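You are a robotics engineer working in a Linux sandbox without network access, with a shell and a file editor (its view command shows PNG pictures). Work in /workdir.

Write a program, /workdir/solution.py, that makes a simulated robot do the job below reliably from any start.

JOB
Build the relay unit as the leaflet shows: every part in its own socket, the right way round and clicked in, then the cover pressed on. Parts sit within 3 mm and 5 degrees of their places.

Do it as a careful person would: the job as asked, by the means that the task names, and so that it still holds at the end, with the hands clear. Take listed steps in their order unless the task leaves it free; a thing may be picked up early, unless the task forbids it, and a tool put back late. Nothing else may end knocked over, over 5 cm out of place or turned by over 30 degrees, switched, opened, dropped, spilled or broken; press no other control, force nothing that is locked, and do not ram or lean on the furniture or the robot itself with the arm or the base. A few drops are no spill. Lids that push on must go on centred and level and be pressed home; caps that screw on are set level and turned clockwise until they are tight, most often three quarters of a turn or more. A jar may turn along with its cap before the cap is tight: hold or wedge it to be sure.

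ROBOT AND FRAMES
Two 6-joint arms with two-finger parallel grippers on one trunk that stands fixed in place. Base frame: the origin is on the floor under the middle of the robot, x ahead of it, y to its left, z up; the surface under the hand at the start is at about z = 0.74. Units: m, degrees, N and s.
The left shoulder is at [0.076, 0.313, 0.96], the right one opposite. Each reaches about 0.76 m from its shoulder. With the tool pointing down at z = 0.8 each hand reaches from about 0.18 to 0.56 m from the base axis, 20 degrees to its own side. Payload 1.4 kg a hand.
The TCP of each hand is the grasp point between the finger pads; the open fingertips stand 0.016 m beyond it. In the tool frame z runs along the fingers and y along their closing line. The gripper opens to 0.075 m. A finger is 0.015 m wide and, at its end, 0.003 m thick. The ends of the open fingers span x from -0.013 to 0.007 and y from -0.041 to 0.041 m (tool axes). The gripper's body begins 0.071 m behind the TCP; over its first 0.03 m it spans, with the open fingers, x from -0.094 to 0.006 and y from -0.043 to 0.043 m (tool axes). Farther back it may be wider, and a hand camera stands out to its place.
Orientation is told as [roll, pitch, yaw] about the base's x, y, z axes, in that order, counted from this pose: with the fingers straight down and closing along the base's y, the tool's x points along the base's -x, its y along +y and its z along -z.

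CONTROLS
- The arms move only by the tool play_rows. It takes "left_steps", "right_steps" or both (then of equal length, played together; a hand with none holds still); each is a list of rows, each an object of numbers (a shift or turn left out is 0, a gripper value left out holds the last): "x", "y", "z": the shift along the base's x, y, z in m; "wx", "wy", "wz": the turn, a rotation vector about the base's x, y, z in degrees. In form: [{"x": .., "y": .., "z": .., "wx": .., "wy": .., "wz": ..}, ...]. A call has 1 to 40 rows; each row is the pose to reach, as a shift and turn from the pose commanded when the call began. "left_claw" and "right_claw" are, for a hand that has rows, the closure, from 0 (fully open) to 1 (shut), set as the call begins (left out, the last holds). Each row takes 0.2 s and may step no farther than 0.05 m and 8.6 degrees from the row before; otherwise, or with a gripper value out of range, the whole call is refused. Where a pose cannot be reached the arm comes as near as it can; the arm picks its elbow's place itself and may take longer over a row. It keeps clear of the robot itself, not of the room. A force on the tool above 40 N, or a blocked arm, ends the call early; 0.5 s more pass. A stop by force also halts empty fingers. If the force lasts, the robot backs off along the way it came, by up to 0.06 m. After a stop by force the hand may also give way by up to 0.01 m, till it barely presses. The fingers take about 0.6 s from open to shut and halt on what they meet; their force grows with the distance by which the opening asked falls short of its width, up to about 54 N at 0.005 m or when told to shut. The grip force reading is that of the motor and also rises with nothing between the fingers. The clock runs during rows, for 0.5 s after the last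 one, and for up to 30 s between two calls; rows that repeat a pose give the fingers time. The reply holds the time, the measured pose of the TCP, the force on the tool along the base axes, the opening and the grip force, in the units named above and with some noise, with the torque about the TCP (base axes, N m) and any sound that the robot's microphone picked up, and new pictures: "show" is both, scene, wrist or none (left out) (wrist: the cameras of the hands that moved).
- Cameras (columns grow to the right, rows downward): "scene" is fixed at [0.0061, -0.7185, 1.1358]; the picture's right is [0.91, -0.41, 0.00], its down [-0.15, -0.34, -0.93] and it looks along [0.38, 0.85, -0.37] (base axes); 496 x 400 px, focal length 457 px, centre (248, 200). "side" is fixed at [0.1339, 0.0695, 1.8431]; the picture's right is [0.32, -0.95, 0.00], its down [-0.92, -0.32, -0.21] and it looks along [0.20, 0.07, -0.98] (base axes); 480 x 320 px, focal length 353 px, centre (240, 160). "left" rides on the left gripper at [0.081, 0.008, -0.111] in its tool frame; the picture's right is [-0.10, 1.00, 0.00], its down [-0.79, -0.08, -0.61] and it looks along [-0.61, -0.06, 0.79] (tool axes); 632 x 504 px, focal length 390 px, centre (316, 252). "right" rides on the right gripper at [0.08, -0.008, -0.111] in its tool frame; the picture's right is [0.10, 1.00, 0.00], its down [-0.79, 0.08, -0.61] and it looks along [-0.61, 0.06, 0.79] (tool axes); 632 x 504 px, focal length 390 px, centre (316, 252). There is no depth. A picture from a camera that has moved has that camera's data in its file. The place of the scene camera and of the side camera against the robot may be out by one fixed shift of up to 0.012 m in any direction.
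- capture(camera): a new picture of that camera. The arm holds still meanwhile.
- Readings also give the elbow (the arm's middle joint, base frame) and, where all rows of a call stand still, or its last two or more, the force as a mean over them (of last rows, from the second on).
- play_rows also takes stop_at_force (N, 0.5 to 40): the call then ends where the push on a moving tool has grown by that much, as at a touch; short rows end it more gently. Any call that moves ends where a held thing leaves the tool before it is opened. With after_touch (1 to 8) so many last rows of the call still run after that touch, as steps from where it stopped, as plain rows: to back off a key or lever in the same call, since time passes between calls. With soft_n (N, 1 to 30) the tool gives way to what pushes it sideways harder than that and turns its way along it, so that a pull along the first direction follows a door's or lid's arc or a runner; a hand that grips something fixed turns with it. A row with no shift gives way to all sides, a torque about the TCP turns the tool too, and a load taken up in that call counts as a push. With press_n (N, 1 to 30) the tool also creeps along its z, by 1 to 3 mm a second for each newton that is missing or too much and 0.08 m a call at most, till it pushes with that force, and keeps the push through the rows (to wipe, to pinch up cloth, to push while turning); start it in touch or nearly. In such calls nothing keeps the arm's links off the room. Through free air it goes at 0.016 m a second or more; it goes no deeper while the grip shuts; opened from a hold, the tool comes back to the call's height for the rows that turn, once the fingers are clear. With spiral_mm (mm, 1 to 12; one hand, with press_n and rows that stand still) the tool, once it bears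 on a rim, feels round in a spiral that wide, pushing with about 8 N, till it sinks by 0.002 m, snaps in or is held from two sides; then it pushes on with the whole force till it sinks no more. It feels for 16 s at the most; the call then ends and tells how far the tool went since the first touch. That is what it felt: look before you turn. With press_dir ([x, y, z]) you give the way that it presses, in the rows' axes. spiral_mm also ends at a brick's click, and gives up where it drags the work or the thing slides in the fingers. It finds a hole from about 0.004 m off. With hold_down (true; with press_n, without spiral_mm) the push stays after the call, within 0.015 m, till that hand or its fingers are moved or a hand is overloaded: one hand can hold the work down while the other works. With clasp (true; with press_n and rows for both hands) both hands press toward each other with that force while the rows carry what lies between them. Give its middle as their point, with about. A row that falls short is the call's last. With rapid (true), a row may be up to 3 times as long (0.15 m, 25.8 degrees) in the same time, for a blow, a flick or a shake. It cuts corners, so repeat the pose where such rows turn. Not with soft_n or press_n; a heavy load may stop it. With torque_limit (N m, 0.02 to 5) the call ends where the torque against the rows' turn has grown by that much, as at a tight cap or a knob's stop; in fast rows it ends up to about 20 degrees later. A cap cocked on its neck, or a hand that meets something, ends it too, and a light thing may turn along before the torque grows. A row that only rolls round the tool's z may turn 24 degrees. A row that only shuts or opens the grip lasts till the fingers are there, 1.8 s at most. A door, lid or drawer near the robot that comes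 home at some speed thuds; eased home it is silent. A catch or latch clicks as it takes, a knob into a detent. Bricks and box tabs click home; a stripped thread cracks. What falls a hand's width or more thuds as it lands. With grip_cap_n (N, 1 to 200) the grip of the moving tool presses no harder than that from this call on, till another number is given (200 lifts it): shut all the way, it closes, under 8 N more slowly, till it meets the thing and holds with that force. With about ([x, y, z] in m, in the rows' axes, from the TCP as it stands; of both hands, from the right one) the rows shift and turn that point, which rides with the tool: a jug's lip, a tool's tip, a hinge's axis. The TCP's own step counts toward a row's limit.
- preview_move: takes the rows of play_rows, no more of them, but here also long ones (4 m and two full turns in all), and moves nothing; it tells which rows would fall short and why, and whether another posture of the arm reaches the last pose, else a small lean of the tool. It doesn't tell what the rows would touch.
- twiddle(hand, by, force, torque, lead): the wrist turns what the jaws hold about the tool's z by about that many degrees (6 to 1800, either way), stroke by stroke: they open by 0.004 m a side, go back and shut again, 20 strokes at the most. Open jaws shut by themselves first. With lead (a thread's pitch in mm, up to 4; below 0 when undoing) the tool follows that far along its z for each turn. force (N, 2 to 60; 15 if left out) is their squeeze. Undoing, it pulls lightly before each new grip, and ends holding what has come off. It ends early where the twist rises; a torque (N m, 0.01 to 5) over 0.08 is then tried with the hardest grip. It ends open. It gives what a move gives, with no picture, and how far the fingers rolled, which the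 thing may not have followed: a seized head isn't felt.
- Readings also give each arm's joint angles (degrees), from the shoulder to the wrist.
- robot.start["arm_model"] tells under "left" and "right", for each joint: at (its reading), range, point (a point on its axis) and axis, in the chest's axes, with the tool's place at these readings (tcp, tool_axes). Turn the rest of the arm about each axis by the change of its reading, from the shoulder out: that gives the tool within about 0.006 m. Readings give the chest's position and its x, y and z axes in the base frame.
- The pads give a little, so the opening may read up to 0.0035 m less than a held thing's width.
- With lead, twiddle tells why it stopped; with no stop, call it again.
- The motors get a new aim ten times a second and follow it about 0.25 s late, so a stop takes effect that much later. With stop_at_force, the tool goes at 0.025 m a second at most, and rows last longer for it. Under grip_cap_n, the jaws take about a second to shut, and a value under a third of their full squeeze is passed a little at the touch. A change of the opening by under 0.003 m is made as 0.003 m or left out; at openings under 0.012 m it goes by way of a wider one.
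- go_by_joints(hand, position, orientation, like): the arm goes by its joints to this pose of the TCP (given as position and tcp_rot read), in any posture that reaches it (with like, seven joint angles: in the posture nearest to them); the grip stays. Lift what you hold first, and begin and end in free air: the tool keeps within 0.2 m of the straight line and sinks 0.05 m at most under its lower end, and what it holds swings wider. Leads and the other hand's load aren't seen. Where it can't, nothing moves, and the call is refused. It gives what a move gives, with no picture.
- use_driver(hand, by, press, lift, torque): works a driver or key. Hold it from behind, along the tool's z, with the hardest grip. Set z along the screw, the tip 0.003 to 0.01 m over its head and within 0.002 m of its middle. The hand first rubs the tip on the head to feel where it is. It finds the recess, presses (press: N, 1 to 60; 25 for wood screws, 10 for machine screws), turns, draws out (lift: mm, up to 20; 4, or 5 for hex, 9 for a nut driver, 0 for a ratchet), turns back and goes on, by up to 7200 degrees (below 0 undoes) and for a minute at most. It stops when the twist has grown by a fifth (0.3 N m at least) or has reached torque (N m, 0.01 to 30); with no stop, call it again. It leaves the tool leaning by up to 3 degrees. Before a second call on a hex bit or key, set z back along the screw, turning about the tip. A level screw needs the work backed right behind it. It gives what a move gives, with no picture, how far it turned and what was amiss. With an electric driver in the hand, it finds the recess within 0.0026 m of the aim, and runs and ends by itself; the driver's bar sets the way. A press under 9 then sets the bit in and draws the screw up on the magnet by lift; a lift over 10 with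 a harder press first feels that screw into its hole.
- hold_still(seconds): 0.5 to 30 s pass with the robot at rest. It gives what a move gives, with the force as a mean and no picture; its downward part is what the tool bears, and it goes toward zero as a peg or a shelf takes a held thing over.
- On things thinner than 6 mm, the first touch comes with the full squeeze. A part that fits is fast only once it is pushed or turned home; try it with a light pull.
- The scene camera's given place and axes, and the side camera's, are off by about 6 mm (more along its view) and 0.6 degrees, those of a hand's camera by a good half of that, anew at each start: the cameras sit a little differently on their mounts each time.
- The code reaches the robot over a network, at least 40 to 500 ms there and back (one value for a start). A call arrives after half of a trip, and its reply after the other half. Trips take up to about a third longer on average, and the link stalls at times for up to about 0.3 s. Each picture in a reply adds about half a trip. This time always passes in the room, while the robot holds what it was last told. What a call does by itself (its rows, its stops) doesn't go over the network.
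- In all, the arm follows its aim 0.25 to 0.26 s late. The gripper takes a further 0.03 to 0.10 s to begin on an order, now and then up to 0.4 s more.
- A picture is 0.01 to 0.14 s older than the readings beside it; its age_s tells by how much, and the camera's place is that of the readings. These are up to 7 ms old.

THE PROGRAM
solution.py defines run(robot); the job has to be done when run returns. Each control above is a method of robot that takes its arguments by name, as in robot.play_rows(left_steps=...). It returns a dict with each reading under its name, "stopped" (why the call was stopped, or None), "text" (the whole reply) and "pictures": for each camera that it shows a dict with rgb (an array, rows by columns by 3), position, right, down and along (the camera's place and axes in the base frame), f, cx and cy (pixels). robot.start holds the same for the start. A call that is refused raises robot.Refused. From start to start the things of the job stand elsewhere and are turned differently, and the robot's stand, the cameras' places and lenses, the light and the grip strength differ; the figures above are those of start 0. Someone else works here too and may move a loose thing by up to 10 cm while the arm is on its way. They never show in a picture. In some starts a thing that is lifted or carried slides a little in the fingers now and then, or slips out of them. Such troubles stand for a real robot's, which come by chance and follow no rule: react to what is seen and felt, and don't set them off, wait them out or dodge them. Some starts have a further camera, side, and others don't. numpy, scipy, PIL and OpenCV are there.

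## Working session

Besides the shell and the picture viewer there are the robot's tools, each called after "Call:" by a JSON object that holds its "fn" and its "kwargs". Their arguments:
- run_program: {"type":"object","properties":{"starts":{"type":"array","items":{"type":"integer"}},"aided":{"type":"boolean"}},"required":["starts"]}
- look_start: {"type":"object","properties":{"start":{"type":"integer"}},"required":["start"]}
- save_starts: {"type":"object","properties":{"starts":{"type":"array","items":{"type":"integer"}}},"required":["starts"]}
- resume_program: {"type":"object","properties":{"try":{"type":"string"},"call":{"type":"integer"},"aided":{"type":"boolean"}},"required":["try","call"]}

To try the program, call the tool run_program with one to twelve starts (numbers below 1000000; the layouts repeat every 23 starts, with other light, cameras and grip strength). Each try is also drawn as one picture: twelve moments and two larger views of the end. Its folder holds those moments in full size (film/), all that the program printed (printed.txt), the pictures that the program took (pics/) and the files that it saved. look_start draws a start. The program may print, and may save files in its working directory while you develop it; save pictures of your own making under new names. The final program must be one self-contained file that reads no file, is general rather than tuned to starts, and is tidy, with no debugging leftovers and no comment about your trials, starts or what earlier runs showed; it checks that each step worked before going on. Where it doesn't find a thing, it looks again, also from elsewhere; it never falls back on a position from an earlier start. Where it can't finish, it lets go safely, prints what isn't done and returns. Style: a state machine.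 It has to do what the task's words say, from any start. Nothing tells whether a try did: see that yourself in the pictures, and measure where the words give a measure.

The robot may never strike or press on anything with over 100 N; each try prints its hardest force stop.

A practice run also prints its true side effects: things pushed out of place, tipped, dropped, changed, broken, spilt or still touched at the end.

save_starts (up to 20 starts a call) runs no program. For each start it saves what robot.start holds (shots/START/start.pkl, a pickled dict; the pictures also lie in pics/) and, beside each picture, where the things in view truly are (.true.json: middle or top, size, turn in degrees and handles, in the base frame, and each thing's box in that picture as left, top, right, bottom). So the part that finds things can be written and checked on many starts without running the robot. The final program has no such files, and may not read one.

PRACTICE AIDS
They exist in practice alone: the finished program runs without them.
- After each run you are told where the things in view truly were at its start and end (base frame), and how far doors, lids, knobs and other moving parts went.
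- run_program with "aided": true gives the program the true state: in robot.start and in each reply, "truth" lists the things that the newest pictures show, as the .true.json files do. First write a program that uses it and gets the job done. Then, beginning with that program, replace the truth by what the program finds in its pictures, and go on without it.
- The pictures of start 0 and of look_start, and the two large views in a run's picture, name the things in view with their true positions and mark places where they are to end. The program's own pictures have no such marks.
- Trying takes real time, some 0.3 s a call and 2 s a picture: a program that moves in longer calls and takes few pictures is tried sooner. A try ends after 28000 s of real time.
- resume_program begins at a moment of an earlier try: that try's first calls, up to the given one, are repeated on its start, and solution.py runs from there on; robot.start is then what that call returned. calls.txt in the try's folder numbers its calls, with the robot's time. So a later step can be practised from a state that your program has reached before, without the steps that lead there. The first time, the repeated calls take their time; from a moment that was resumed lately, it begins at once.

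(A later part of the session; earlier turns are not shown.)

```bash
cd /workdir; cat src/i_reach.py src/j_plan.py
```

```text
from h_scene import *

# ----------------------------------------------------------------------------- room to move

FURNITURE = [box(3000, 3000, TABLE - 200, TABLE), box(308, 860, 860, 895, 4), box(90, 90, 895, 1000, 60, 300),
             box(90, 90, 895, 1000, 60, -300)]
BODY = [box(104, 116, -93, -59, -42), box(64, 64, -190, -93, -44), box(50, 56, -143, -93, 88), box(90, 26, -136, -112, 25)]
# Balls that stand for the limbs: number of the link, place in it, radius.
LIMBS = ([(1, (0, 0, z), 48) for z in (140, 200, 264)] + [(2, (-55, 0, z), 42) for z in (50, 110, 170)]
         + [(3, (0, 0, 0), 45), (4, (0, 0, 0), 42), (6, (-42, 0, -85), 70), (6, (88, 0, -118), 38)])
LIMB_RADII = np.array([radius for _, _, radius in LIMBS], float)


def gripper_cloud():
    """Points on the gripper, the play that each needs, and the side of the finger that carries it (0: none)."""
    rows = []
    for z in (16, 13, 9.5, 5.5, 1, -4, -10, -17, -25, -35, -47):
        front, back, inner, outer = (np.interp(-z, -FINGER[:, 0], column) for column in FINGER.T[1:])
        for x in np.linspace(back, front, min(6, math.ceil((front - back) / 4) + 1)):
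            rows += [(x, side * y, z, 0.03 * (16 - z), side) for side in (-1, 1) for y in (inner, outer)]
    rows += [(*point, 3, 0) for solid in BODY for point in solid.skin(45)]
    rows = np.array(rows, np.float32)
    return rows[:, :3], rows[:, 3], rows[:, 4]


CLOUD, CLOUD_PLAY, CLOUD_SIDE = gripper_cloud()


def carry_all(poses, points):
    """carry for an array of poses."""
    poses = poses.astype(np.float32)
    return points.astype(np.float32) @ poses[:, :3, :3].transpose(0, 2, 1) + poses[:, None, :3, 3]


def inverses(poses):
    out = np.tile(np.eye(4), (len(poses), 1, 1))
    out[:, :3, :3] = poses[:, :3, :3].transpose(0, 2, 1)
    out[:, :3, 3:] = -out[:, :3, :3] @ poses[:, :3, 3:]
    return out


def moved(poses, offsets):
    out = poses.copy()
    out[..., :3, 3] += offsets
    return out


def gripper_points(poses, openings):
    spread = np.multiply.outer(np.broadcast_to(openings, len(poses)) / 2, CLOUD_SIDE).astype(np.float32)
    return carry_all(poses, CLOUD) + spread[..., None] * poses[:, None, :3, 1].astype(np.float32)


def gripper_distance(points, openings):
    """A lower bound of the distance from the gripper, for sets of points in its frame."""
    x, y, z = np.ascontiguousarray(np.moveaxis(points, -1, 0))
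    y, depth = np.abs(y), 16 - z
    across = y - np.reshape(openings, (-1, 1)).astype(np.float32) / 2
    back, outer = np.minimum(-3.2 - 0.89 * depth, 36.3 - 1.65 * depth), np.maximum(2.1 + 0.175 * depth, 0.42 * depth - 4.8)
    least = functools.reduce(np.maximum, (-depth, depth - 78, x - 8, (back - x) * 0.76, -across, across - outer))
    for solid in BODY:
        (left, _, low), (right, side, high) = solid.low.tolist(), solid.high.tolist()
        least = np.minimum(least, functools.reduce(np.maximum, (left - x, x - right, y - side, low - z, z - high)))
    return least


def limb_points(hand, joints):
    chain = links(hand, joints)
    return np.stack([chain[link][..., :3, :] @ (*place, 1) for link, place, _ in LIMBS], -2)


def strain(joints):
    """Cost of postures: none in the middle of the joints' ranges, infinite at their ends and with a straight elbow."""
    margins = np.minimum(joints - LOW_LIMIT, HIGH_LIMIT - joints)
    margins[..., 2] = np.minimum(margins[..., 2], (joints[..., 2] - 26) * 0.55)
    margins[..., 4] = (margins[..., 4] - 6) * 0.6
    cost = (np.maximum(20 - margins, 0) ** 2).sum(-1) / 100
    return np.where(margins.min(-1) > 3, cost, np.inf)


def tight(room, least):
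    """Cost of having little room."""
    return np.where(room >= least, (1.3 * least / np.maximum(room, least)) ** 2, np.inf)


class Arm:
    """One arm: its readings, the pose that it aims at, its camera's mount and what it holds."""

    def __init__(self, name, calibration):
        self.name, self.calibration = name, calibration
        self.reading = self.aim = self.nominal_mount = self.mount = None
        self.opening, self.shut, self.force, self.gain = OPEN, False, np.zeros(3), np.ones(3)
        self.held = self.grasp = None

    @property
    def tool(self):
        return self.calibration.true_pose(self.name, joints_for(self.name, self.reading))

    @property
    def home(self):
        return shift(280, SIDE[self.name] * 430, TABLE + 210) @ spin(2, SIDE[self.name] * 30) @ spin(1, 180)

    def joints(self, poses):
        return joints_for(self.name, inverse(self.calibration.foot_error(self.name)) @ poses)

    def poses(self, joints):
        return self.calibration.foot_error(self.name) @ links(self.name, joints)[-1]

    def strain(self, poses):
        return strain(self.joints(poses) - self.calibration.errors[self.name][:6])

    def room(self, poses, openings, solids, far=15.0):
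        """How far the gripper and the limbs stay from solids at each pose."""
        limbs = limb_points(self.name, self.joints(poses))[:, :-2]
        return np.minimum(clearance(gripper_points(poses, openings), CLOUD_PLAY, solids, far),
                          clearance(limbs, LIMB_RADII[:-2], solids, far))

    def load_room(self, poses, solids, far=15.0):
        """The same for the thing that is held."""
        if self.held is None:
            return np.full(len(poses), far)
        return clearance(carry_all(poses @ inverse(self.grasp.pose), self.held.kind.skin), 0.0, solids, far)

    def room_to(self, other, poses):
        """How far it stays from the other arm."""
        points = gripper_points(inverse(other.tool) @ poses, self.opening)
        grippers = (gripper_distance(points, other.opening) - CLOUD_PLAY).min(1)
        return np.minimum(grippers, limb_room(self, poses, other, other.tool[None]))

    def courses(self, start, goal):
        """Ways by the joints from one pose to another, raised more and more, as functions of the share done."""
        first, last = self.joints(start), self.joints(goal)

        def course(lift, back, shares):
            poses = self.poses(first + shares[:, None] * (last - first))
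            inward = unit((shoulder(self.name) - poses[:, :3, 3]) * (1, 1, 0))
            rise = lift * np.sin(math.pi / 2 * np.minimum(1, 4 * np.minimum(shares, 1 - shares)))
            return moved(poses, rise[:, None] * (UP + back * inward))

        return [functools.partial(course, 0, 0)] + [
            functools.partial(course, lift, back) for lift in (30, 70, 120) for back in (0, 0.5, 1.2)]

    def way(self, start, goal, solids, other, wanted):
        """Poses along a way to a goal that keeps the wanted room, except near its ends; or None."""
        shares = np.linspace(0, 1, 61)
        for course in self.courses(start, goal):
            poses = course(shares)
            room = np.min([self.room(poses, self.opening, solids, 30), self.load_room(poses, solids, 30),
                           self.room_to(other, poses)], 0)
            gone, left = (np.linalg.norm(poses[:, :3, 3] - pose[:3, 3], axis=1) for pose in (start, goal))
            ends = np.minimum(room[[0, -1]], wanted) - 1.5
            needed = np.minimum(wanted, np.minimum(ends[0] + gone * wanted / 150, ends[1] + left * wanted / 150))
            joints = self.joints(poses)
            if (room >= needed).all() and ((joints > LOW_LIMIT - 2) & (joints < HIGH_LIMIT + 2)).all():
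                steps = np.array([apart(a, b) for a, b in zip(poses, poses[1:])]) / (34, 6.5)
                effort = np.r_[0, np.cumsum(np.maximum(steps.max(1), np.abs(np.diff(joints, axis=0)).max(1) / 9) + 1e-6)]
                marks = np.linspace(0, effort[-1], math.ceil(effort[-1]) + 1)[1:]
                return list(course(np.interp(marks, effort, shares)))
        return None

    def viewpoints(self, point, distance, solids, earlier):
        """Tool poses from which the camera sees a point beyond the fingers, and their costs.

        Views from the earlier camera places cost more.
        """
        x, y, _ = point - shoulder(self.name)
        grid = np.array(list(itertools.product(range(-60, 61, 20), range(-30, 41, 10), range(-90, 91, 30), (1, 1.25, 1.6))))
        turns = spins(2, grid[:, 0]) @ spins(1, 180 - grid[:, 1]) @ spins(2, grid[:, 0] + grid[:, 2])
        turns = spin(2, math.degrees(math.atan2(y, x))) @ turns
        camera = inverse(self.mount)
        ray = camera[:3, :3] @ unit((0, -0.31, 1))
        sight = turns[:, :3, :3] @ ray
        eyes = point - sight * distance * grid[:, 3:]
        poses = moved(turns, eyes - turns[:, :3, :3] @ camera[:3, 3])
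        costs = self.strain(poses) + 5 * (grid[:, 3] - 1) + 12 * (sight[:, 2] + 0.88) ** 2 + (grid[:, 2] / 150) ** 2
        for eye in earlier:
            costs += 5 * np.exp(-(np.linalg.norm(sight - unit(point - eye), axis=1) / 0.45) ** 2)
        good = np.argsort(costs)[:min(200, np.isfinite(costs).sum())]
        lines = point - sight[good, None] * np.linspace(12, 150, 30)[:, None]
        blocked = clearance(lines, 0.0, [solid for solid in solids if solid.distance(point[None])[0] > 3], 8.0) < 2
        return poses[good], costs[good] + 4 * blocked + tight(self.room(poses[good], self.opening, solids, 30), 14)


def limb_room(arm, poses, other, other_poses):
    """How far the limbs of two arms stay from each other and from the other gripper."""
    own, theirs = limb_points(arm.name, arm.joints(poses)), limb_points(other.name, other.joints(other_poses))
    gaps = np.linalg.norm(own[:, :, None] - theirs[:, None], axis=3) - LIMB_RADII - LIMB_RADII[:, None]
    gaps[:, -2:, -2:] = np.inf
    return gaps.min((1, 2))
from i_reach import *

# ----------------------------------------------------------------------------- choosing grasps

TIP = np.array([1.4, 0.0, 16.0])
LEAST_OPENING = 12.5


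class Grasps:
    """Ways to hold a thing: the tool's pose in its frame, the number of the grip, its width, touch and cost."""

    def __init__(self, kind, pose, grip):
        self.kind, self.pose, self.grip = kind, pose, grip
        self.width, self.touch, self.cost = np.zeros(len(grip)), np.zeros((len(grip), 3)), np.zeros(len(grip))
        for number, (axis, solid) in enumerate(kind.grips):
            own, size = grip == number, solid.high - solid.low
            counts = np.where(np.arange(3) == axis, 1, np.clip(np.round(size), 3, 40)).astype(int)
            face = solid.low + size * (np.argwhere(np.ones(counts)) + 0.5) / counts
            x, _, z = np.moveaxis(carry_all(inverses(pose[own]), face), -1, 0)
            pad = np.clip(np.min([15.8 - z, 7.5 - x, (x + 17.3 - 0.89 * z) * 0.76, z + 12], 0) / 1.5, 0, 1) + 1e-9
            area = pad.mean(1) * size.prod() / size[axis]
            self.width[own], self.touch[own] = size[axis], pad @ face / pad.sum(1, keepdims=True)
            self.cost[own] = (35 if kind.small else 150) / area

    def __getitem__(self, index):
        some = copy.copy(self)
        for name in ("pose", "grip", "width", "touch", "cost"):
            setattr(some, name, getattr(self, name)[index])
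        return some

    def opened(self, by):
        return np.clip(self.width + by, LEAST_OPENING, OPEN)


@functools.lru_cache(maxsize=None)
def grasps_of(kind):
    poses, grips = [], []
    for number, (axis, solid) in enumerate(kind.grips):
        size, first, second = solid.high - solid.low, (axis + 1) % 3, (axis + 2) % 3
        counts = np.where(np.arange(3) == axis, 1, np.clip(np.round(size / 3.2), 2, 8) + 1).astype(int)
        tips = np.array(list(itertools.product(*(np.linspace(low, high, count) if count > 1 else [(low + high) / 2]
                                                 for low, high, count in zip(solid.low, solid.high, counts)))))
        for angle, flip in itertools.product(range(0, 360, 15), (0, 180)):
            rot = (spin(axis, angle) @ frame(np.eye(3)[:, [second, axis, first]]) @ spin(2, flip))[:3, :3]
            poses += [frame(rot, tip - rot @ TIP) for tip in tips]
            grips += [number] * len(tips)
    grasps = Grasps(kind, np.array(poses), np.array(grips))
    grasps = grasps[grasps.cost < 1.8]
    skin = np.concatenate([solid.skin(3 if kind.small else 8) for solid in kind.solids])
    room = [gripper_distance(carry_all(inverses(some.pose), skin), some.width + 2.2).min(1)
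            for some in (grasps[i:i + 200] for i in range(0, len(grasps.cost), 200))]
    return grasps[np.concatenate(room) > 1.0]


def way_out(poses):
    """The direction in which the tool leaves a thing on the bench: between upward and backward."""
    return unit(UP - poses[..., :3, 2])


def pair_room(giver, takers):
    """How far two grippers stay from each other while one takes a thing over from the other."""
    local = inverse(giver.pose) @ takers.pose
    room = np.where(local[:, 2, 2] < 0.65, 8.0, 0.0)
    for theirs, own, gap in ((0, 9, 0), (0, 0, 0), (8, 0, 0), (0, 9, 12), (8, 0, -12), (0, 9, 30), (8, 0, -30)):
        left = np.nonzero(room > 1.0)[0]
        poses = shift(z=max(-gap, 0)) @ local[left] @ shift(z=-max(gap, 0))
        widths = takers[left].opened(own) if own else takers.width[left]
        width = giver.opened(theirs) if theirs else giver.width
        gaps = gripper_distance(gripper_points(poses, widths), width) - CLOUD_PLAY
        if gap == 0:
            gaps = np.minimum(gaps, gripper_distance(gripper_points(inverses(poses), width), widths) - CLOUD_PLAY)
        room[left] = np.minimum(room[left], gaps.min(1, initial=8.0))
    return room


class Plan:
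    """An arm's grasp of a thing, the state that follows, the pose to bring the thing to, and the other arm's grasp."""

    def __init__(self, cost=np.inf, arm=None, grasp=None, state=None, pose=None, taker=None):
        self.cost, self.arm, self.grasp, self.state, self.pose, self.taker = cost, arm, grasp, state, pose, taker


class Planner:
    """Finds the cheapest way to get one thing into its seat."""

    HAND_OVER, SET_DOWN = 1.5, 2.5
    MEETING_TURNS = np.array([spin(2, yaw) @ spin(0, roll) @ spin(1, pitch) for yaw in range(-45, 46, 15)
                              for roll in range(-45, 46, 15) for pitch in range(0, 360, 15)])

    def __init__(self, scene, arms, thing, seat):
        self.scene, self.arms, self.thing, self.kind, self.seat = scene, arms, thing, thing.kind, seat
        self.solids = FURNITURE + scene.solids([thing])
        self.grasps = grasps_of(self.kind)
        self.known = {}

    def remember(self, key, make):
            self.known[key] = make()

    def posture(self, arm, poses, backs):
        """Cost of the arm's posture and of its camera's view, at poses and on the way there."""
        eye = unit(poses[:, :3, :3] @ (inverse(arm.mount)[:3, 3] - TIP))
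        costs = np.maximum(arm.strain(poses), arm.strain(moved(poses, backs)) / 2) + 6 * np.maximum(0.6 - eye[:, 2], 0) ** 2
        return np.where(poses[:, 2, 2] < -0.5, costs + 2.5 * (1 + poses[:, 2, 2]), np.inf)

    def pick_costs(self, arm, pose, grasps):
        """Cost of taking the thing from a pose, or of setting it down there, by each grasp, and how far to open."""
        poses = pose @ grasps.pose
        costs, openings = self.posture(arm, poses, 35 * way_out(poses)) + grasps.cost, grasps.opened(14)
        solids = self.solids + [solid.at(pose) for solid in self.kind.solids]
        good = np.nonzero(np.isfinite(costs))[0]
        costs[good] += tight(arm.room(moved(poses[good], 2.2 * UP), grasps.width[good], self.solids, 6.0), 1.2) / 2
        good = np.nonzero(np.isfinite(costs))[0]
        extra = np.full(len(good), np.inf)
        for by in (14, 9, 6):
            some = np.nonzero(extra > (4 / by) ** 2)[0]
            rooms = [arm.room(moved(poses[good[some]], 2.2 * UP + gap * way_out(poses[good[some]])),
                              grasps.opened(by)[good[some]], solids, 6.0) for gap in (0, 14)]
            cost = tight(np.minimum(*rooms), 1.2) / 2 + (4 / by) ** 2
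            better = cost < extra[some]
            extra[some[better]], openings[good[some[better]]] = cost[better], grasps.opened(by)[good[some[better]]]
        costs[good] += extra
        return costs, openings

    def place_costs(self, arm, grasps):
        """Cost of putting the thing into its seat by each grasp, and the seat's twin that has this cost."""
        table = []
        for twin in self.kind.twins:
            poses = self.seat @ twin @ grasps.pose
            lever = np.linalg.norm(grasps.touch[:, :2], axis=1) / (0.4 * self.kind.radius)
            costs = self.posture(arm, poses, 35 * UP) + grasps.cost + lever ** 2
            for openings, lift in ((grasps.width, 0), (grasps.opened(6), 0), (grasps.opened(6), 14)):
                good = np.nonzero(np.isfinite(costs))[0]
                costs[good] += tight(arm.room(moved(poses[good], lift * UP), openings[good], self.solids, 8.0), 1.2) / 2
            table.append(costs)
        return np.min(table, 0), np.argmin(table, 0)

    def meeting(self, arm, giver, taker):
        """Cost and pose of the thing at which the other arm can take it over."""
        other = self.arms[OTHER[arm.name]]
        across = unit(SIDE[arm.name] * (taker.pose[:3, 2] - giver.pose[:3, 2]))
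        square = unit(np.cross(across, giver.pose[:3, 0] + 0.3 * giver.pose[:3, 1]))
        turns = self.MEETING_TURNS @ frame([square, across, np.cross(square, across)]) @ shift(*-self.kind.shape.middle)
        poses = np.concatenate([shift(x, y, TABLE + z) @ turns for x, y, z in (
            (330, 0, 80), (330, 0, 130), (330, 0, 190), (400, 0, 130), (340, 70, 130), (340, -70, 130))])
        costs = (poses[:, 2, 3] - TABLE) / 400
        for hand, grasp, back in ((arm, giver, 0), (other, taker, 0), (arm, giver, 50), (other, taker, 60)):
            good = np.nonzero(np.isfinite(costs))[0]
            costs[good] += hand.strain(poses[good] @ grasp.pose @ shift(z=-back)) / 2
        good = np.argsort(costs)[:min(250, np.isfinite(costs).sum())]
        if len(good) == 0:
            return np.inf, None
        own, theirs = poses[good] @ giver.pose, poses[good] @ taker.pose
        room = np.min([arm.room(own, giver.opened(8), self.solids, 40), other.room(theirs, taker.opened(9), self.solids, 40),
                       clearance(carry_all(poses[good], self.kind.skin), 0.0, self.solids, 40),
                       limb_room(arm, own, other, theirs)], 0)
        costs = costs[good] + tight(room, 14) / 2
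        return costs.min(), poses[good[costs.argmin()]]

    def takers(self, arm):
        """Grasps by which an arm can insert the thing, and their costs."""
        def make():
            costs = self.place_costs(arm, self.grasps)[0]
            chosen = varied(self.grasps, costs, 300, 3.0)
            return self.grasps[chosen], costs[chosen]

        return self.remember(arm.name, make)

    def hand_over(self, arm, grasp):
        """The cheapest hand-overs from a grasp, as (cost without the meeting, taker) pairs."""
        def make():
            takers, costs = self.takers(self.arms[OTHER[arm.name]])
            costs = costs + self.HAND_OVER + 1.5 * tight(pair_room(grasp, takers), 1.3)
            return [(costs[k], takers[k]) for k in varied(takers, costs, 5, 1e3)]

        return self.remember((arm.name, np.round(grasp.pose, 2).tobytes()), make)

    def onward(self, starts, best):
        """The cheapest plan that inserts or hands over, for (arm, grasps, costs so far) triples, if it beats best."""
        pairs = []
        for arm, grasps, costs in starts:
            ends, twins = self.place_costs(arm, grasps)
            i = np.argmin(costs + ends)
            if costs[i] + ends[i] < best.cost:
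                best = Plan(costs[i] + ends[i], arm, grasps[i], "insert", self.seat @ self.kind.twins[twins[i]])
        for arm, grasps, costs in starts:
            least = self.takers(self.arms[OTHER[arm.name]])[1].min(initial=np.inf) + self.HAND_OVER
            for i in varied(grasps, costs, 120, 3.0):
                if costs[i] + least < min([best.cost] + [pair.cost + 1 for pair in pairs]):
                    pairs += [Plan(costs[i] + cost, arm, grasps[i], "hand over", None, taker)
                              for cost, taker in self.hand_over(arm, grasps[i])]
        for plan in sorted(pairs, key=lambda pair: pair.cost)[:60]:
            if plan.cost + 0.3 < best.cost:
                key = (plan.arm.name, np.round(np.r_[plan.grasp.pose[:3, :3], plan.taker.pose[:3, :3]] * 9).astype(int).tobytes())
                cost, _ = self.remember(key, lambda: self.meeting(plan.arm, plan.grasp, plan.taker))
                plan.cost += cost
                best = min(best, plan, key=lambda one: one.cost)
        return best

    def picks(self, pose):
        """For each arm that can take the thing from a pose: the arm, its grasps and their costs."""
        def make():
            some = self.grasps[(pose @ self.grasps.pose)[:, 2, 2] < -0.5]
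            tips = gripper_points(pose @ some.pose, some.width)[:, CLOUD[:, 2] > 12, 2].min(1)
            rise = np.maximum(carry(pose, self.kind.skin)[:, 2].min() - tips, 0)
            upward = pose[2, :3] - (some.pose[:, :3, 1] @ pose[2, :3])[:, None] * some.pose[:, :3, 1]
            some = Grasps(self.kind, moved(some.pose, rise[:, None] * upward), some.grip)
            return some[some.cost < 5]

        grasps, starts = self.remember(np.round(pose[2, :3] + 2, 4).tobytes(), make), []
        for arm in self.arms.values():
            costs = self.pick_costs(arm, pose, grasps)[0]
            good = np.isfinite(costs)
            if good.any():
                starts.append((arm, grasps[good], costs[good]))
        return starts

    def free_spots(self):
        """Places on the mat, within easy reach of both arms or of one, that have room round them."""
        points = np.array([(x, y, TABLE + 4) for x in range(240, 421, 15) for y in range(-240, 241, 15)
                           if self.scene.on_mat((x, y)) > 25 + self.kind.radius / 2], float)
        room = clearance(points[:, None], self.kind.radius, self.solids[len(FURNITURE):], 45.0)
        spots = []
        for middle in (0, 110, -110):
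            costs = tight(room, 6) + (45 - room) / 25 + (np.hypot(points[:, 0] - 300, points[:, 1] - middle) / 110) ** 2
            if np.isfinite(costs).any() and all(np.linalg.norm(points[costs.argmin()] - spot) > 50 for spot in spots):
                spots.append(points[costs.argmin()])
        return spots

    def set_downs(self, starts, best):
        """The cheapest plan that sets the thing down to be taken anew, if it beats best."""
        options = []
        for spot, stand, yaw in itertools.product(self.free_spots(), self.kind.stands, range(0, 360, 30)):
            pose = spin(2, yaw) @ RESTING[stand] @ shift(*-self.kind.shape.middle)
            pose = shift(spot[0], spot[1], TABLE - carry(pose, self.kind.shape.points)[:, 2].min()) @ pose
            for arm, grasps, costs in starts:
                chosen = varied(grasps, np.where((pose @ grasps.pose)[:, 2, 2] < -0.5, costs, np.inf), 25)
                if len(chosen):
                    totals = costs[chosen] + self.pick_costs(arm, pose, grasps[chosen])[0] / 2 + self.SET_DOWN
                    options.append(Plan(totals.min(), arm, grasps[chosen[totals.argmin()]], "set down", pose))
        least = min(self.takers(arm)[1].min(initial=np.inf) for arm in self.arms.values()) + 0.5
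        for plan in sorted(options, key=lambda option: option.cost)[:60]:
            if plan.cost + least < best.cost:
                rest = self.onward(self.picks(plan.pose), Plan(best.cost - plan.cost))
                if rest.arm:
                    plan.cost += rest.cost
                    best = plan
        return best

    def plan(self, starts):
        best = self.set_downs(starts, self.onward(starts, Plan()))
        if best.state == "hand over":
            best.pose = self.meeting(best.arm, best.grasp, best.taker)[1]
        return best


def varied(grasps, costs, count, cell=6.0):
    """Numbers of the cheapest grasps, the best first, of which no two have the same turn and nearly the same place."""
    order = np.argsort(costs)[:np.isfinite(costs).sum()]
    keys = np.c_[np.round(grasps.pose[order, :3, 1:3].reshape(-1, 6) * 9), np.round(grasps.touch[order] / cell)]
    return order[np.sort(np.unique(keys, axis=0, return_index=True)[1])[:count]]
```

```bash
cd /workdir; cat src/a_base.py src/c_models.py; cat dev/devrun.py
```

```text
import copy
import functools
import itertools
import math

import cv2
import numpy as np
from numpy.lib.stride_tricks import sliding_window_view

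cv2.setNumThreads(1)
TRACE = []  # dev
def trace(tag, view, shape, pose, *numbers):  # dev
    TRACE.append((tag, getattr(view, "number", 0), view.hand, shape, inverse(view.pose) @ pose, numbers))  # dev
def say(*words):  # dev
    print("   ", *(f"{word:.2f}" if isinstance(word, float) else word for word in words), file=open("log.txt", "a"))  # dev

# ----------------------------------------------------------------------------- frames (mm, degrees)

TABLE = 740.0
UP = np.array([0.0, 0.0, 1.0])
SIDE = {"left": 1, "right": -1}
OTHER = {"left": "right", "right": "left"}


def unit(v):
    v = np.asarray(v, float)
    return v / (np.linalg.norm(v, axis=-1, keepdims=True) + 1e-12)


def turn(vector):
    """Rotation matrix of a rotation vector in radians."""
    return cv2.Rodrigues(np.asarray(vector, float))[0]


def turn_of(rot):
    """Rotation vector, in radians, of a rotation matrix."""
    skew = 0.5 * np.array([rot[2, 1] - rot[1, 2], rot[0, 2] - rot[2, 0], rot[1, 0] - rot[0, 1]])
    sine, cosine = np.linalg.norm(skew), 0.5 * (rot[0, 0] + rot[1, 1] + rot[2, 2] - 1)
    if cosine < -0.99:
        return cv2.Rodrigues(np.ascontiguousarray(rot[:3, :3]))[0].ravel()
    return skew * (math.atan2(sine, cosine) / sine if sine > 1e-9 else 1.0)


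def frame(rot=None, at=None):
    pose = np.eye(4)
    if rot is not None:
        pose[:3, :3] = rot
    if at is not None:
        pose[:3, 3] = at
    return pose


def shift(x=0.0, y=0.0, z=0.0):
    return frame(None, (x, y, z))


def spin(axis, degrees):
    """Pose that turns about the x, y or z axis (0, 1, 2)."""
    c, s = math.cos(math.radians(degrees)), math.sin(math.radians(degrees))
    i, j = (axis + 1) % 3, (axis + 2) % 3
    pose = np.eye(4)
    pose[i, i], pose[i, j], pose[j, i], pose[j, j] = c, -s, s, c
    return pose


def inverse(pose):
    return frame(pose[:3, :3].T, -pose[:3, :3].T @ pose[:3, 3])


def carry(pose, points):
    return np.asarray(points, float) @ pose[:3, :3].T + pose[:3, 3]


def nudge(pose, step):
    """The pose after a small step (shift, turn in radians) along and about its own axes."""
    return pose @ frame(turn(step[3:]), step[:3])


def step_to(pose, goal):
    """The step that nudges pose to goal."""
    rest = inverse(pose) @ goal
    return np.r_[rest[:3, 3], turn_of(rest)]


def apart(pose, goal):
    """Distance and angle between two poses."""
    step = step_to(pose, goal)
    return np.linalg.norm(step[:3]), math.degrees(np.linalg.norm(step[3:]))


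def blend(pose, goal, share):
    return nudge(pose, step_to(pose, goal) * share)


def step_map(pose):
    """Matrix that turns a step of the frame A into the same motion as a step of A @ pose."""
    back, (x, y, z) = pose[:3, :3].T, pose[:3, 3]
    out = np.zeros((6, 6))
    out[:3, :3] = out[3:, 3:] = back
    out[:3, 3:] = -back @ np.array([[0, -z, y], [z, 0, -x], [-y, x, 0]])
    return out


def stiffness(mm, degrees):
    """Information matrix of a pose known to these standard deviations (numbers or triples)."""
    return np.diag(1 / np.r_[np.broadcast_to(mm, 3), np.radians(np.broadcast_to(degrees, 3))] ** 2)


def heading(pose):
    return math.degrees(math.atan2(pose[1, 0], pose[0, 0]))


def slant(pose):
    return math.degrees(math.acos(np.clip(pose[2, 2], -1, 1)))
from b_shape import *

# ----------------------------------------------------------------------------- the things of the job

PAINT = {
    "black": (45, 45, 48), "finger": (62, 62, 64), "floor": (130, 130, 138), "post": (135, 135, 143),
    "wall": (92, 92, 102), "frame": (62, 62, 68), "plate": (185, 185, 185), "screw": (105, 105, 108),
    "key": (205, 190, 70), "tray": (80, 80, 95), "pocket": (70, 70, 82), "pcb": (55, 125, 75), "navy": (65, 80, 160),
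    "white": (225, 225, 228), "metal": (175, 180, 185), "fin": (190, 192, 195), "shade": (75, 78, 82),
    "green": (75, 175, 100), "blue": (65, 125, 210), "orange": (215, 130, 55), "red": (205, 60, 60),
    "yellow": (215, 195, 65), "gold": (205, 185, 120), "paper": (225, 225, 222),
}
COLUMNS = (-72.0, -41.0, 41.0, 72.0)
FUSE_COLOURS = ("red", "yellow", "blue", "green")
RELAY_COLOURS = ("orange", "blue", "blue", "orange")
RESTING = [np.eye(4), spin(0, 180), spin(0, 90), spin(1, 90), spin(0, -90), spin(1, -90)]

# Cross-sections of a finger from its tip back: z, front x, back x, inner y, outer y (tool frame, y from the pad).
FINGER = np.array([
    (16.0, 6.5, -3.4, 0.5, 1.3), (14.5, 7.5, -4.3, 0.3, 2.7), (7.8, 8.2, -10.1, 0.3, 3.5), (-2.4, 8.1, -19.2, 0.3, 5.4),
    (-12.5, 8.1, -28.3, 1.0, 7.2), (-24.7, 8.2, -39.4, 1.7, 12.1), (-36.9, 8.0, -52.1, 2.2, 17.4),
    (-49.1, 7.8, -69.4, 2.2, 22.7), (-57.3, 8.6, -86.6, 3.0, 24.5), (-63.3, 8.0, -93.4, 3.0, 23.5)])
OPEN = 75.0


@functools.lru_cache(maxsize=64)
def fingers_shape(opening):
    shape = Shape()
    for side in (-1, 1):
        shape.loft([(rect(front - back, outer - inner, (front + back) / 2, side * (opening + inner + outer) / 2), z)
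                    for z, front, back, inner, outer in FINGER[::-1]], "finger")
    return shape.done(shaded=False)


def palm_shape():
    shape = Shape()
    shape.prism(rect(102, 130, -41), -93, -59, "finger")
    return shape.done(shaded=False)


def nest_shape():
    """The housing in its nest; the origin is under its middle, and its key is at +x +y."""
    shape, plate = Shape(), rect(239.8, 169.9)
    shape.loft([(grow(plate, -1.9), 0), (plate, 1.9), (plate, 8.1), (grow(plate, -1.9), 10)], "plate")
    for x, y in itertools.product((-112.1, 112.1), (-77.1, 77.1)):
        shape.prism(disc(4.2, x, y), 10, 11.2, "screw")
    frame_out, gap, wall, bore = rect(208.8, 138.7), rect(196.6, 126.5), rect(192.0, 122.1), rect(184.5, 114.5)
    shape.loft([(frame_out, 10), (frame_out, 18.9), (gap, 18.9), (gap, 10)], "frame", caps=False)
    shape.patch(gap, 10, "black")
    shape.loft([(wall, 10), (wall, 30), (grow(bore, 1.9), 30), (bore, 27.7), (bore, 14.4)], "wall", caps=False)
    shape.patch(bore, 14.4, "floor")
    for x, y in itertools.product((-70, 0, 70), (-44, 44)):
        shape.prism(disc(5.1, x, y), 14.4, 21.1, "post")
    foot, top = (np.array([(x, y - cut), (x, y), (x - cut, y)]) for x, y, cut in ((92.2, 57.2, 13.9), (92.7, 57.7, 11.6)))
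    shape.loft([(foot, 14.4), (foot, 27.2), (top, 30.05)], "key")
    return shape.done()


def board_shape():
    """The board; the origin is in the middle of the sheet's top face, and its cut corner is at +x +y."""
    shape = Shape()
    shape.prism(rect(184, 114, cut=14.7), -1.9, 0, "pcb")
    black = [(rect(29.4, 5.4, 0, 32), 6.2, 1.8, 0.6), (rect(17.4, 5.4, -4, 46), 6.2, 1.8, 0.6)]
    for x, colour in zip(COLUMNS, FUSE_COLOURS):
        black += [(rect(14.2, 30, x, 0, 3.9), 8.1, 1.6, 0.5), (rect(15.5, 2.4, x, 39), 7.1, 2.0, 0.8)]
        shape.patch(rect(18.4, 4.8, x, 30.2), 0, colour)
        shape.socket(rect(16.1, 9, x, -41, 2.8), 0, 7.05, 2.0, 1.0, "green")
    for bore, high, wall, lead in black:
        shape.socket(bore, 0, high, wall, lead, "black")
        shape.patch(bore, 0, "frame")
    shape.block(27.9, 23.9, -1.3, 23.9, 1.3, "navy")
    shape.patch(rect(18.4, 14.4), 23.9, "white")
    for x in (-11.5, 11.5):
        shape.socket(disc(2.4, x, -41), 0, 5.3, 2.4, 0.7, "white")
        shape.patch(disc(2.4, x, -41), 0, "metal")
    shape.prism(rect(10, 11.8, 0, -41), 0, 5, "black")
    return shape.done()


def tray_shape(width, pockets=(), ribs=()):
    shape = Shape()
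    shape.block(width, 130.4, 0, 8, 1.7, "tray")
    for bore in pockets:
        shape.socket(bore, 8, 11.5, 2, 0.5, "pocket")
    for x in ribs:
        shape.prism(rect(10, 110, x), 8, 16, "pocket")
    return shape.done()


def cover_shape():
    """The two dark grip strips, which are all that shows clearly of the cover; the origin is under its middle."""
    shape = Shape()
    shape.prism(rect(100, 0.5, 0, -22.6), 35.8, 44.3, "frame")
    shape.prism(rect(100, 0.5, 0, 22.6), 35.8, 44.3, "finger")
    return shape.done(shaded=False)


# A small part has its origin under the middle of its plug, and the board's axes when it is in its socket.
def relay_shape(colour):
    shape = Shape()
    shape.prism(rect(12.35, 28.35, cut=3.6), 0, 8.3, "black")
    shape.block(13, 29, 7.3, 30.4, 1.0, colour)
    shape.prism(rect(8.75, 6.85, 0, -9), 30.4, 31.75, "white")
    shape.patch(rect(4.8, 8.8, 0, 3), 30.4, "black")
    for side, y in itertools.product((-1, 1), (-8.95, 1.0, 7.95)):
        shape.patch(rect(6.3, 3.4, -side * 3.55, y), 6.18, "metal", spin(1, 90 * side))
    return shape.done()


def fuse_shape(colour):
    shape = Shape()
    shape.prism(rect(17.9, 3.9), 6.6, 17.2, colour)
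    shape.prism(rect(19, 4.5), 17.2, 19, colour)
    for x in (-4.72, 4.72):
        shape.prism(rect(5.25, 0.4, x), 0, 6.6, "metal")
    return shape.done()


def block_shape():
    shape = Shape()
    shape.prism(rect(15.25, 8.15, 0, 1.05, 2.5), 0, 6.4, "green")
    shape.block(16, 14, 6.4, 19, 0.55, "green")
    for x in (-5.1, 0, 5.1):
        shape.patch(disc(2.25, x, 2.65), 19, "metal")
        shape.patch(disc(0.9, x, 2.65), 19.03, "black")
        shape.patch(rect(4.4, 3.5, x, -4.55), 19, "white")
        shape.patch(rect(3.85, 5.2, x, 11.5), 7, "black", spin(0, 90))
    return shape.done()


def sink_shape():
    shape = Shape()
    shape.prism(rect(32, 20), 4.2, 7.2, "fin")
    for x in (-11.65, 11.65):
        shape.prism(disc(2.25, x), 0, 4.2, "fin")
    for i in range(-4, 5):
        shape.prism(rect(1.55, 20, 3.84 * i), 7.2, 20.1, "fin")
        shape.paints[-6] = "shade" if i > -4 else "fin"
        if i < 4:
            shape.paints[-4] = "shade"
            shape.patch(rect(2.3, 20, 3.84 * i + 1.92), 7.2, "shade")
    return shape.done()


def radio_shape():
    shape = Shape()
    shape.prism(rect(27.8, 3.9, 0, -7), 0, 5, "black")
    shape.prism(rect(15.85, 3.9, -4, 7), 0, 5, "black")
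    shape.prism(rect(36, 22), 5, 6.9, "red")
    shape.prism(rect(24.5, 19.3, -3.8), 6.9, 14.4, "metal")
    for y in range(-8, 9, 4):
        shape.patch(rect(6.3, 1.7, 13.55, y), 6.9, "gold")
    return shape.done()


class Kind:
    """A sort of thing: what it looks like and the room it takes.

    grips are the (axis, box) pairs across which it can be held, stands the numbers in RESTING of the ways in which it
    can be set down, and depth is how far it goes into its seat.
    """

    def __init__(self, name, shape, solids, grips=(), colour=None, stands=(0,), depth=0.0, symmetric=False):
        self.name, self.shape, self.solids, self.grips, self.colour = name, shape, solids, grips, colour
        self.stands, self.depth = stands, depth
        self.twins = [np.eye(4), spin(2, 180)][:1 + symmetric]
        self.radius = np.linalg.norm(shape.high - shape.low) / 2
        self.small = self.radius < 30
        self.skin = np.concatenate([solid.skin(6 if self.small else 14) for solid in solids])


def tray_kind(name, width, pockets=(), ribs=()):
    solids = [box(width, 130.4, 0, 8)] + [box(10, 110, 8, 16, x) for x in ribs]
    solids += [box(*np.ptp(bore, axis=0) + 4, 8, 11.5, *(bore.min(0) + bore.max(0)) / 2) for bore in pockets]
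    return Kind(name, tray_shape(width, pockets, ribs), solids)


def relay_kind(colour):
    whole, body = box(13, 29, 0, 31.5), box(13, 29, 7.3, 30.4)
    return Kind(colour + " relay", relay_shape(colour), [whole], [(0, body), (1, body)], colour, (0, 2, 3, 4, 5), 6.4)


def fuse_kind(colour):
    body = box(19, 4.5, 6.6, 19)
    return Kind(colour + " fuse", fuse_shape(colour), [body, box(14.7, 0.8, 0, 6.6)], [(0, body), (1, body)], colour,
                (2, 4), 7.1, True)


def block_kind():
    body = box(16, 14, 6.4, 19)
    return Kind("terminal block", block_shape(), [body, box(15.25, 8.15, 0, 6.4, 0, 1.05)], [(0, body), (1, body)], "green",
                range(6), 7.05)


def sink_kind():
    body = box(32, 20, 4, 20)
    return Kind("heat sink", sink_shape(), [body, box(27.2, 4.2, 0, 4)], [(0, body), (1, body)], "fin", range(1, 6), 5.3, True)


def radio_kind():
    can, sheet, pins = box(24.5, 19.3, 6.9, 14.4, -3.8), box(36, 22, 5, 6.9), box(27.8, 17.9, 0, 5)
    grips = [(0, can), (1, can), (0, sheet), (1, sheet), (1, box(15.85, 17.9, 0, 5, -4))]
    return Kind("radio module", radio_shape(), [can, sheet, pins], grips, "red", (0, 1), 6.2)


def board_kind():
    handle = box(27.9, 23.9, 0, 23.9)
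    solids = [box(184, 114, -1.9, 0), handle, box(33, 12, 0, 5.3, 0, -41), box(33, 23, 0, 6.2, 0, 39)]
    for x in COLUMNS:
        solids += [box(17.4, 33.2, 0, 8.1, x), box(19.5, 6.4, 0, 7.1, x, 39), box(20.1, 13, 0, 7.1, x, -41)]
    return Kind("board", board_shape(), solids, [(0, handle), (1, handle)], depth=9.0)


PALM = palm_shape()
NEST = Kind("nest", nest_shape(), [box(239.8, 169.9, 0, 10), box(208.8, 138.7, 10, 19)]
            + fence((192, 122.1), (184.5, 114.5), 19, 30))
TRAY_COLUMNS = (-72, -24, 24, 72)
LEFT_TRAY = tray_kind("left tray", 210.4, [rect(14.2, 30, x, -28, 3.9) for x in TRAY_COLUMNS] + [
    rect(29.4, 5.4, -45, 29), rect(17.4, 5.4, -49, 43), disc(2.4, 33.5, 36), disc(2.4, 56.5, 36)])
RIGHT_TRAY = tray_kind("right tray", 210.4, [rect(15.5, 2.4, x, -31) for x in TRAY_COLUMNS]
                       + [rect(16.1, 9, x, 30, 2.8) for x in TRAY_COLUMNS])
REST = tray_kind("rest", 200.4, ribs=(-62, 62))
RELAYS = {colour: relay_kind(colour) for colour in ("orange", "blue")}
FUSES = {colour: fuse_kind(colour) for colour in FUSE_COLOURS}
BLOCK, SINK, RADIO, BOARD = block_kind(), sink_kind(), radio_kind(), board_kind()
COVER = Kind("cover", cover_shape(), [box(198, 128, 0, 28), box(191, 45.6, 28, 46)], [(1, box(100, 45.6, 30, 46))],
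             depth=8.0, symmetric=True)
SMALL_KINDS = [*RELAYS.values(), *FUSES.values(), BLOCK, SINK, RADIO]


def leaflet_kind():
    foot, top = rect(424, 200, 0, 100), rect(424, 47, 0, 176.5)
    shape = Shape()
    shape.loft([(foot, 0), (top, 272)], "paper")
    return Kind("leaflet", shape.done(), [taper(foot, 0, top, 272)])


LEAFLET = leaflet_kind()
"dev runner with checkpoints"
import sys; sys.path.insert(0,'/workdir/src'); sys.path.insert(0,'/workdir/dev')
from l_job import *
import ck,time,traceback,a_base,collections
np.set_printoptions(precision=1,suppress=True,linewidth=170)
def run(robot,resume=None,until=None,hook=None,patient=True,limit=2500):
    spy=ck.Spy(robot); t0=time.time(); troubles=[]; row=0
    if resume:
        job,name,spy.n=ck.undump(resume,spy); state=getattr(job,name)
    else: job=Job(spy); state=job.survey
    def log(*a): print(*a,file=open('log.txt','a'))
    try:
        if hook: state=hook(job) or state
        while state and spy.n<limit:
            ck.dump((job,state.__name__,spy.n),f'ck/{spy.n}_{state.__name__}.pkl')
            if until and until(job,state.__name__): break
            spy.tag=state.__name__
            log(f'[{spy.n}] {time.time()-t0:.0f}s',state.__name__,job.step.kind.name if job.step else '')
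            try: state=state(); row=row if spy.tag=='recover' else 0
            except Trouble as trouble:
                log('TROUBLE',spy.n,spy.tag,trouble); troubles.append(spy.n); row+=1
                if not patient or row>12: break
                state=job.recover
    except Exception: log(traceback.format_exc()); print(traceback.format_exc()[-300:])
    finally:
        ck.dump((a_base.TRACE,spy.log),'trace.pkl'); print('calls',spy.n,'troubles',len(troubles),'done',''.join('x' if s.thing else '-' for s in job.steps),'%.0fs'%(time.time()-t0))
```

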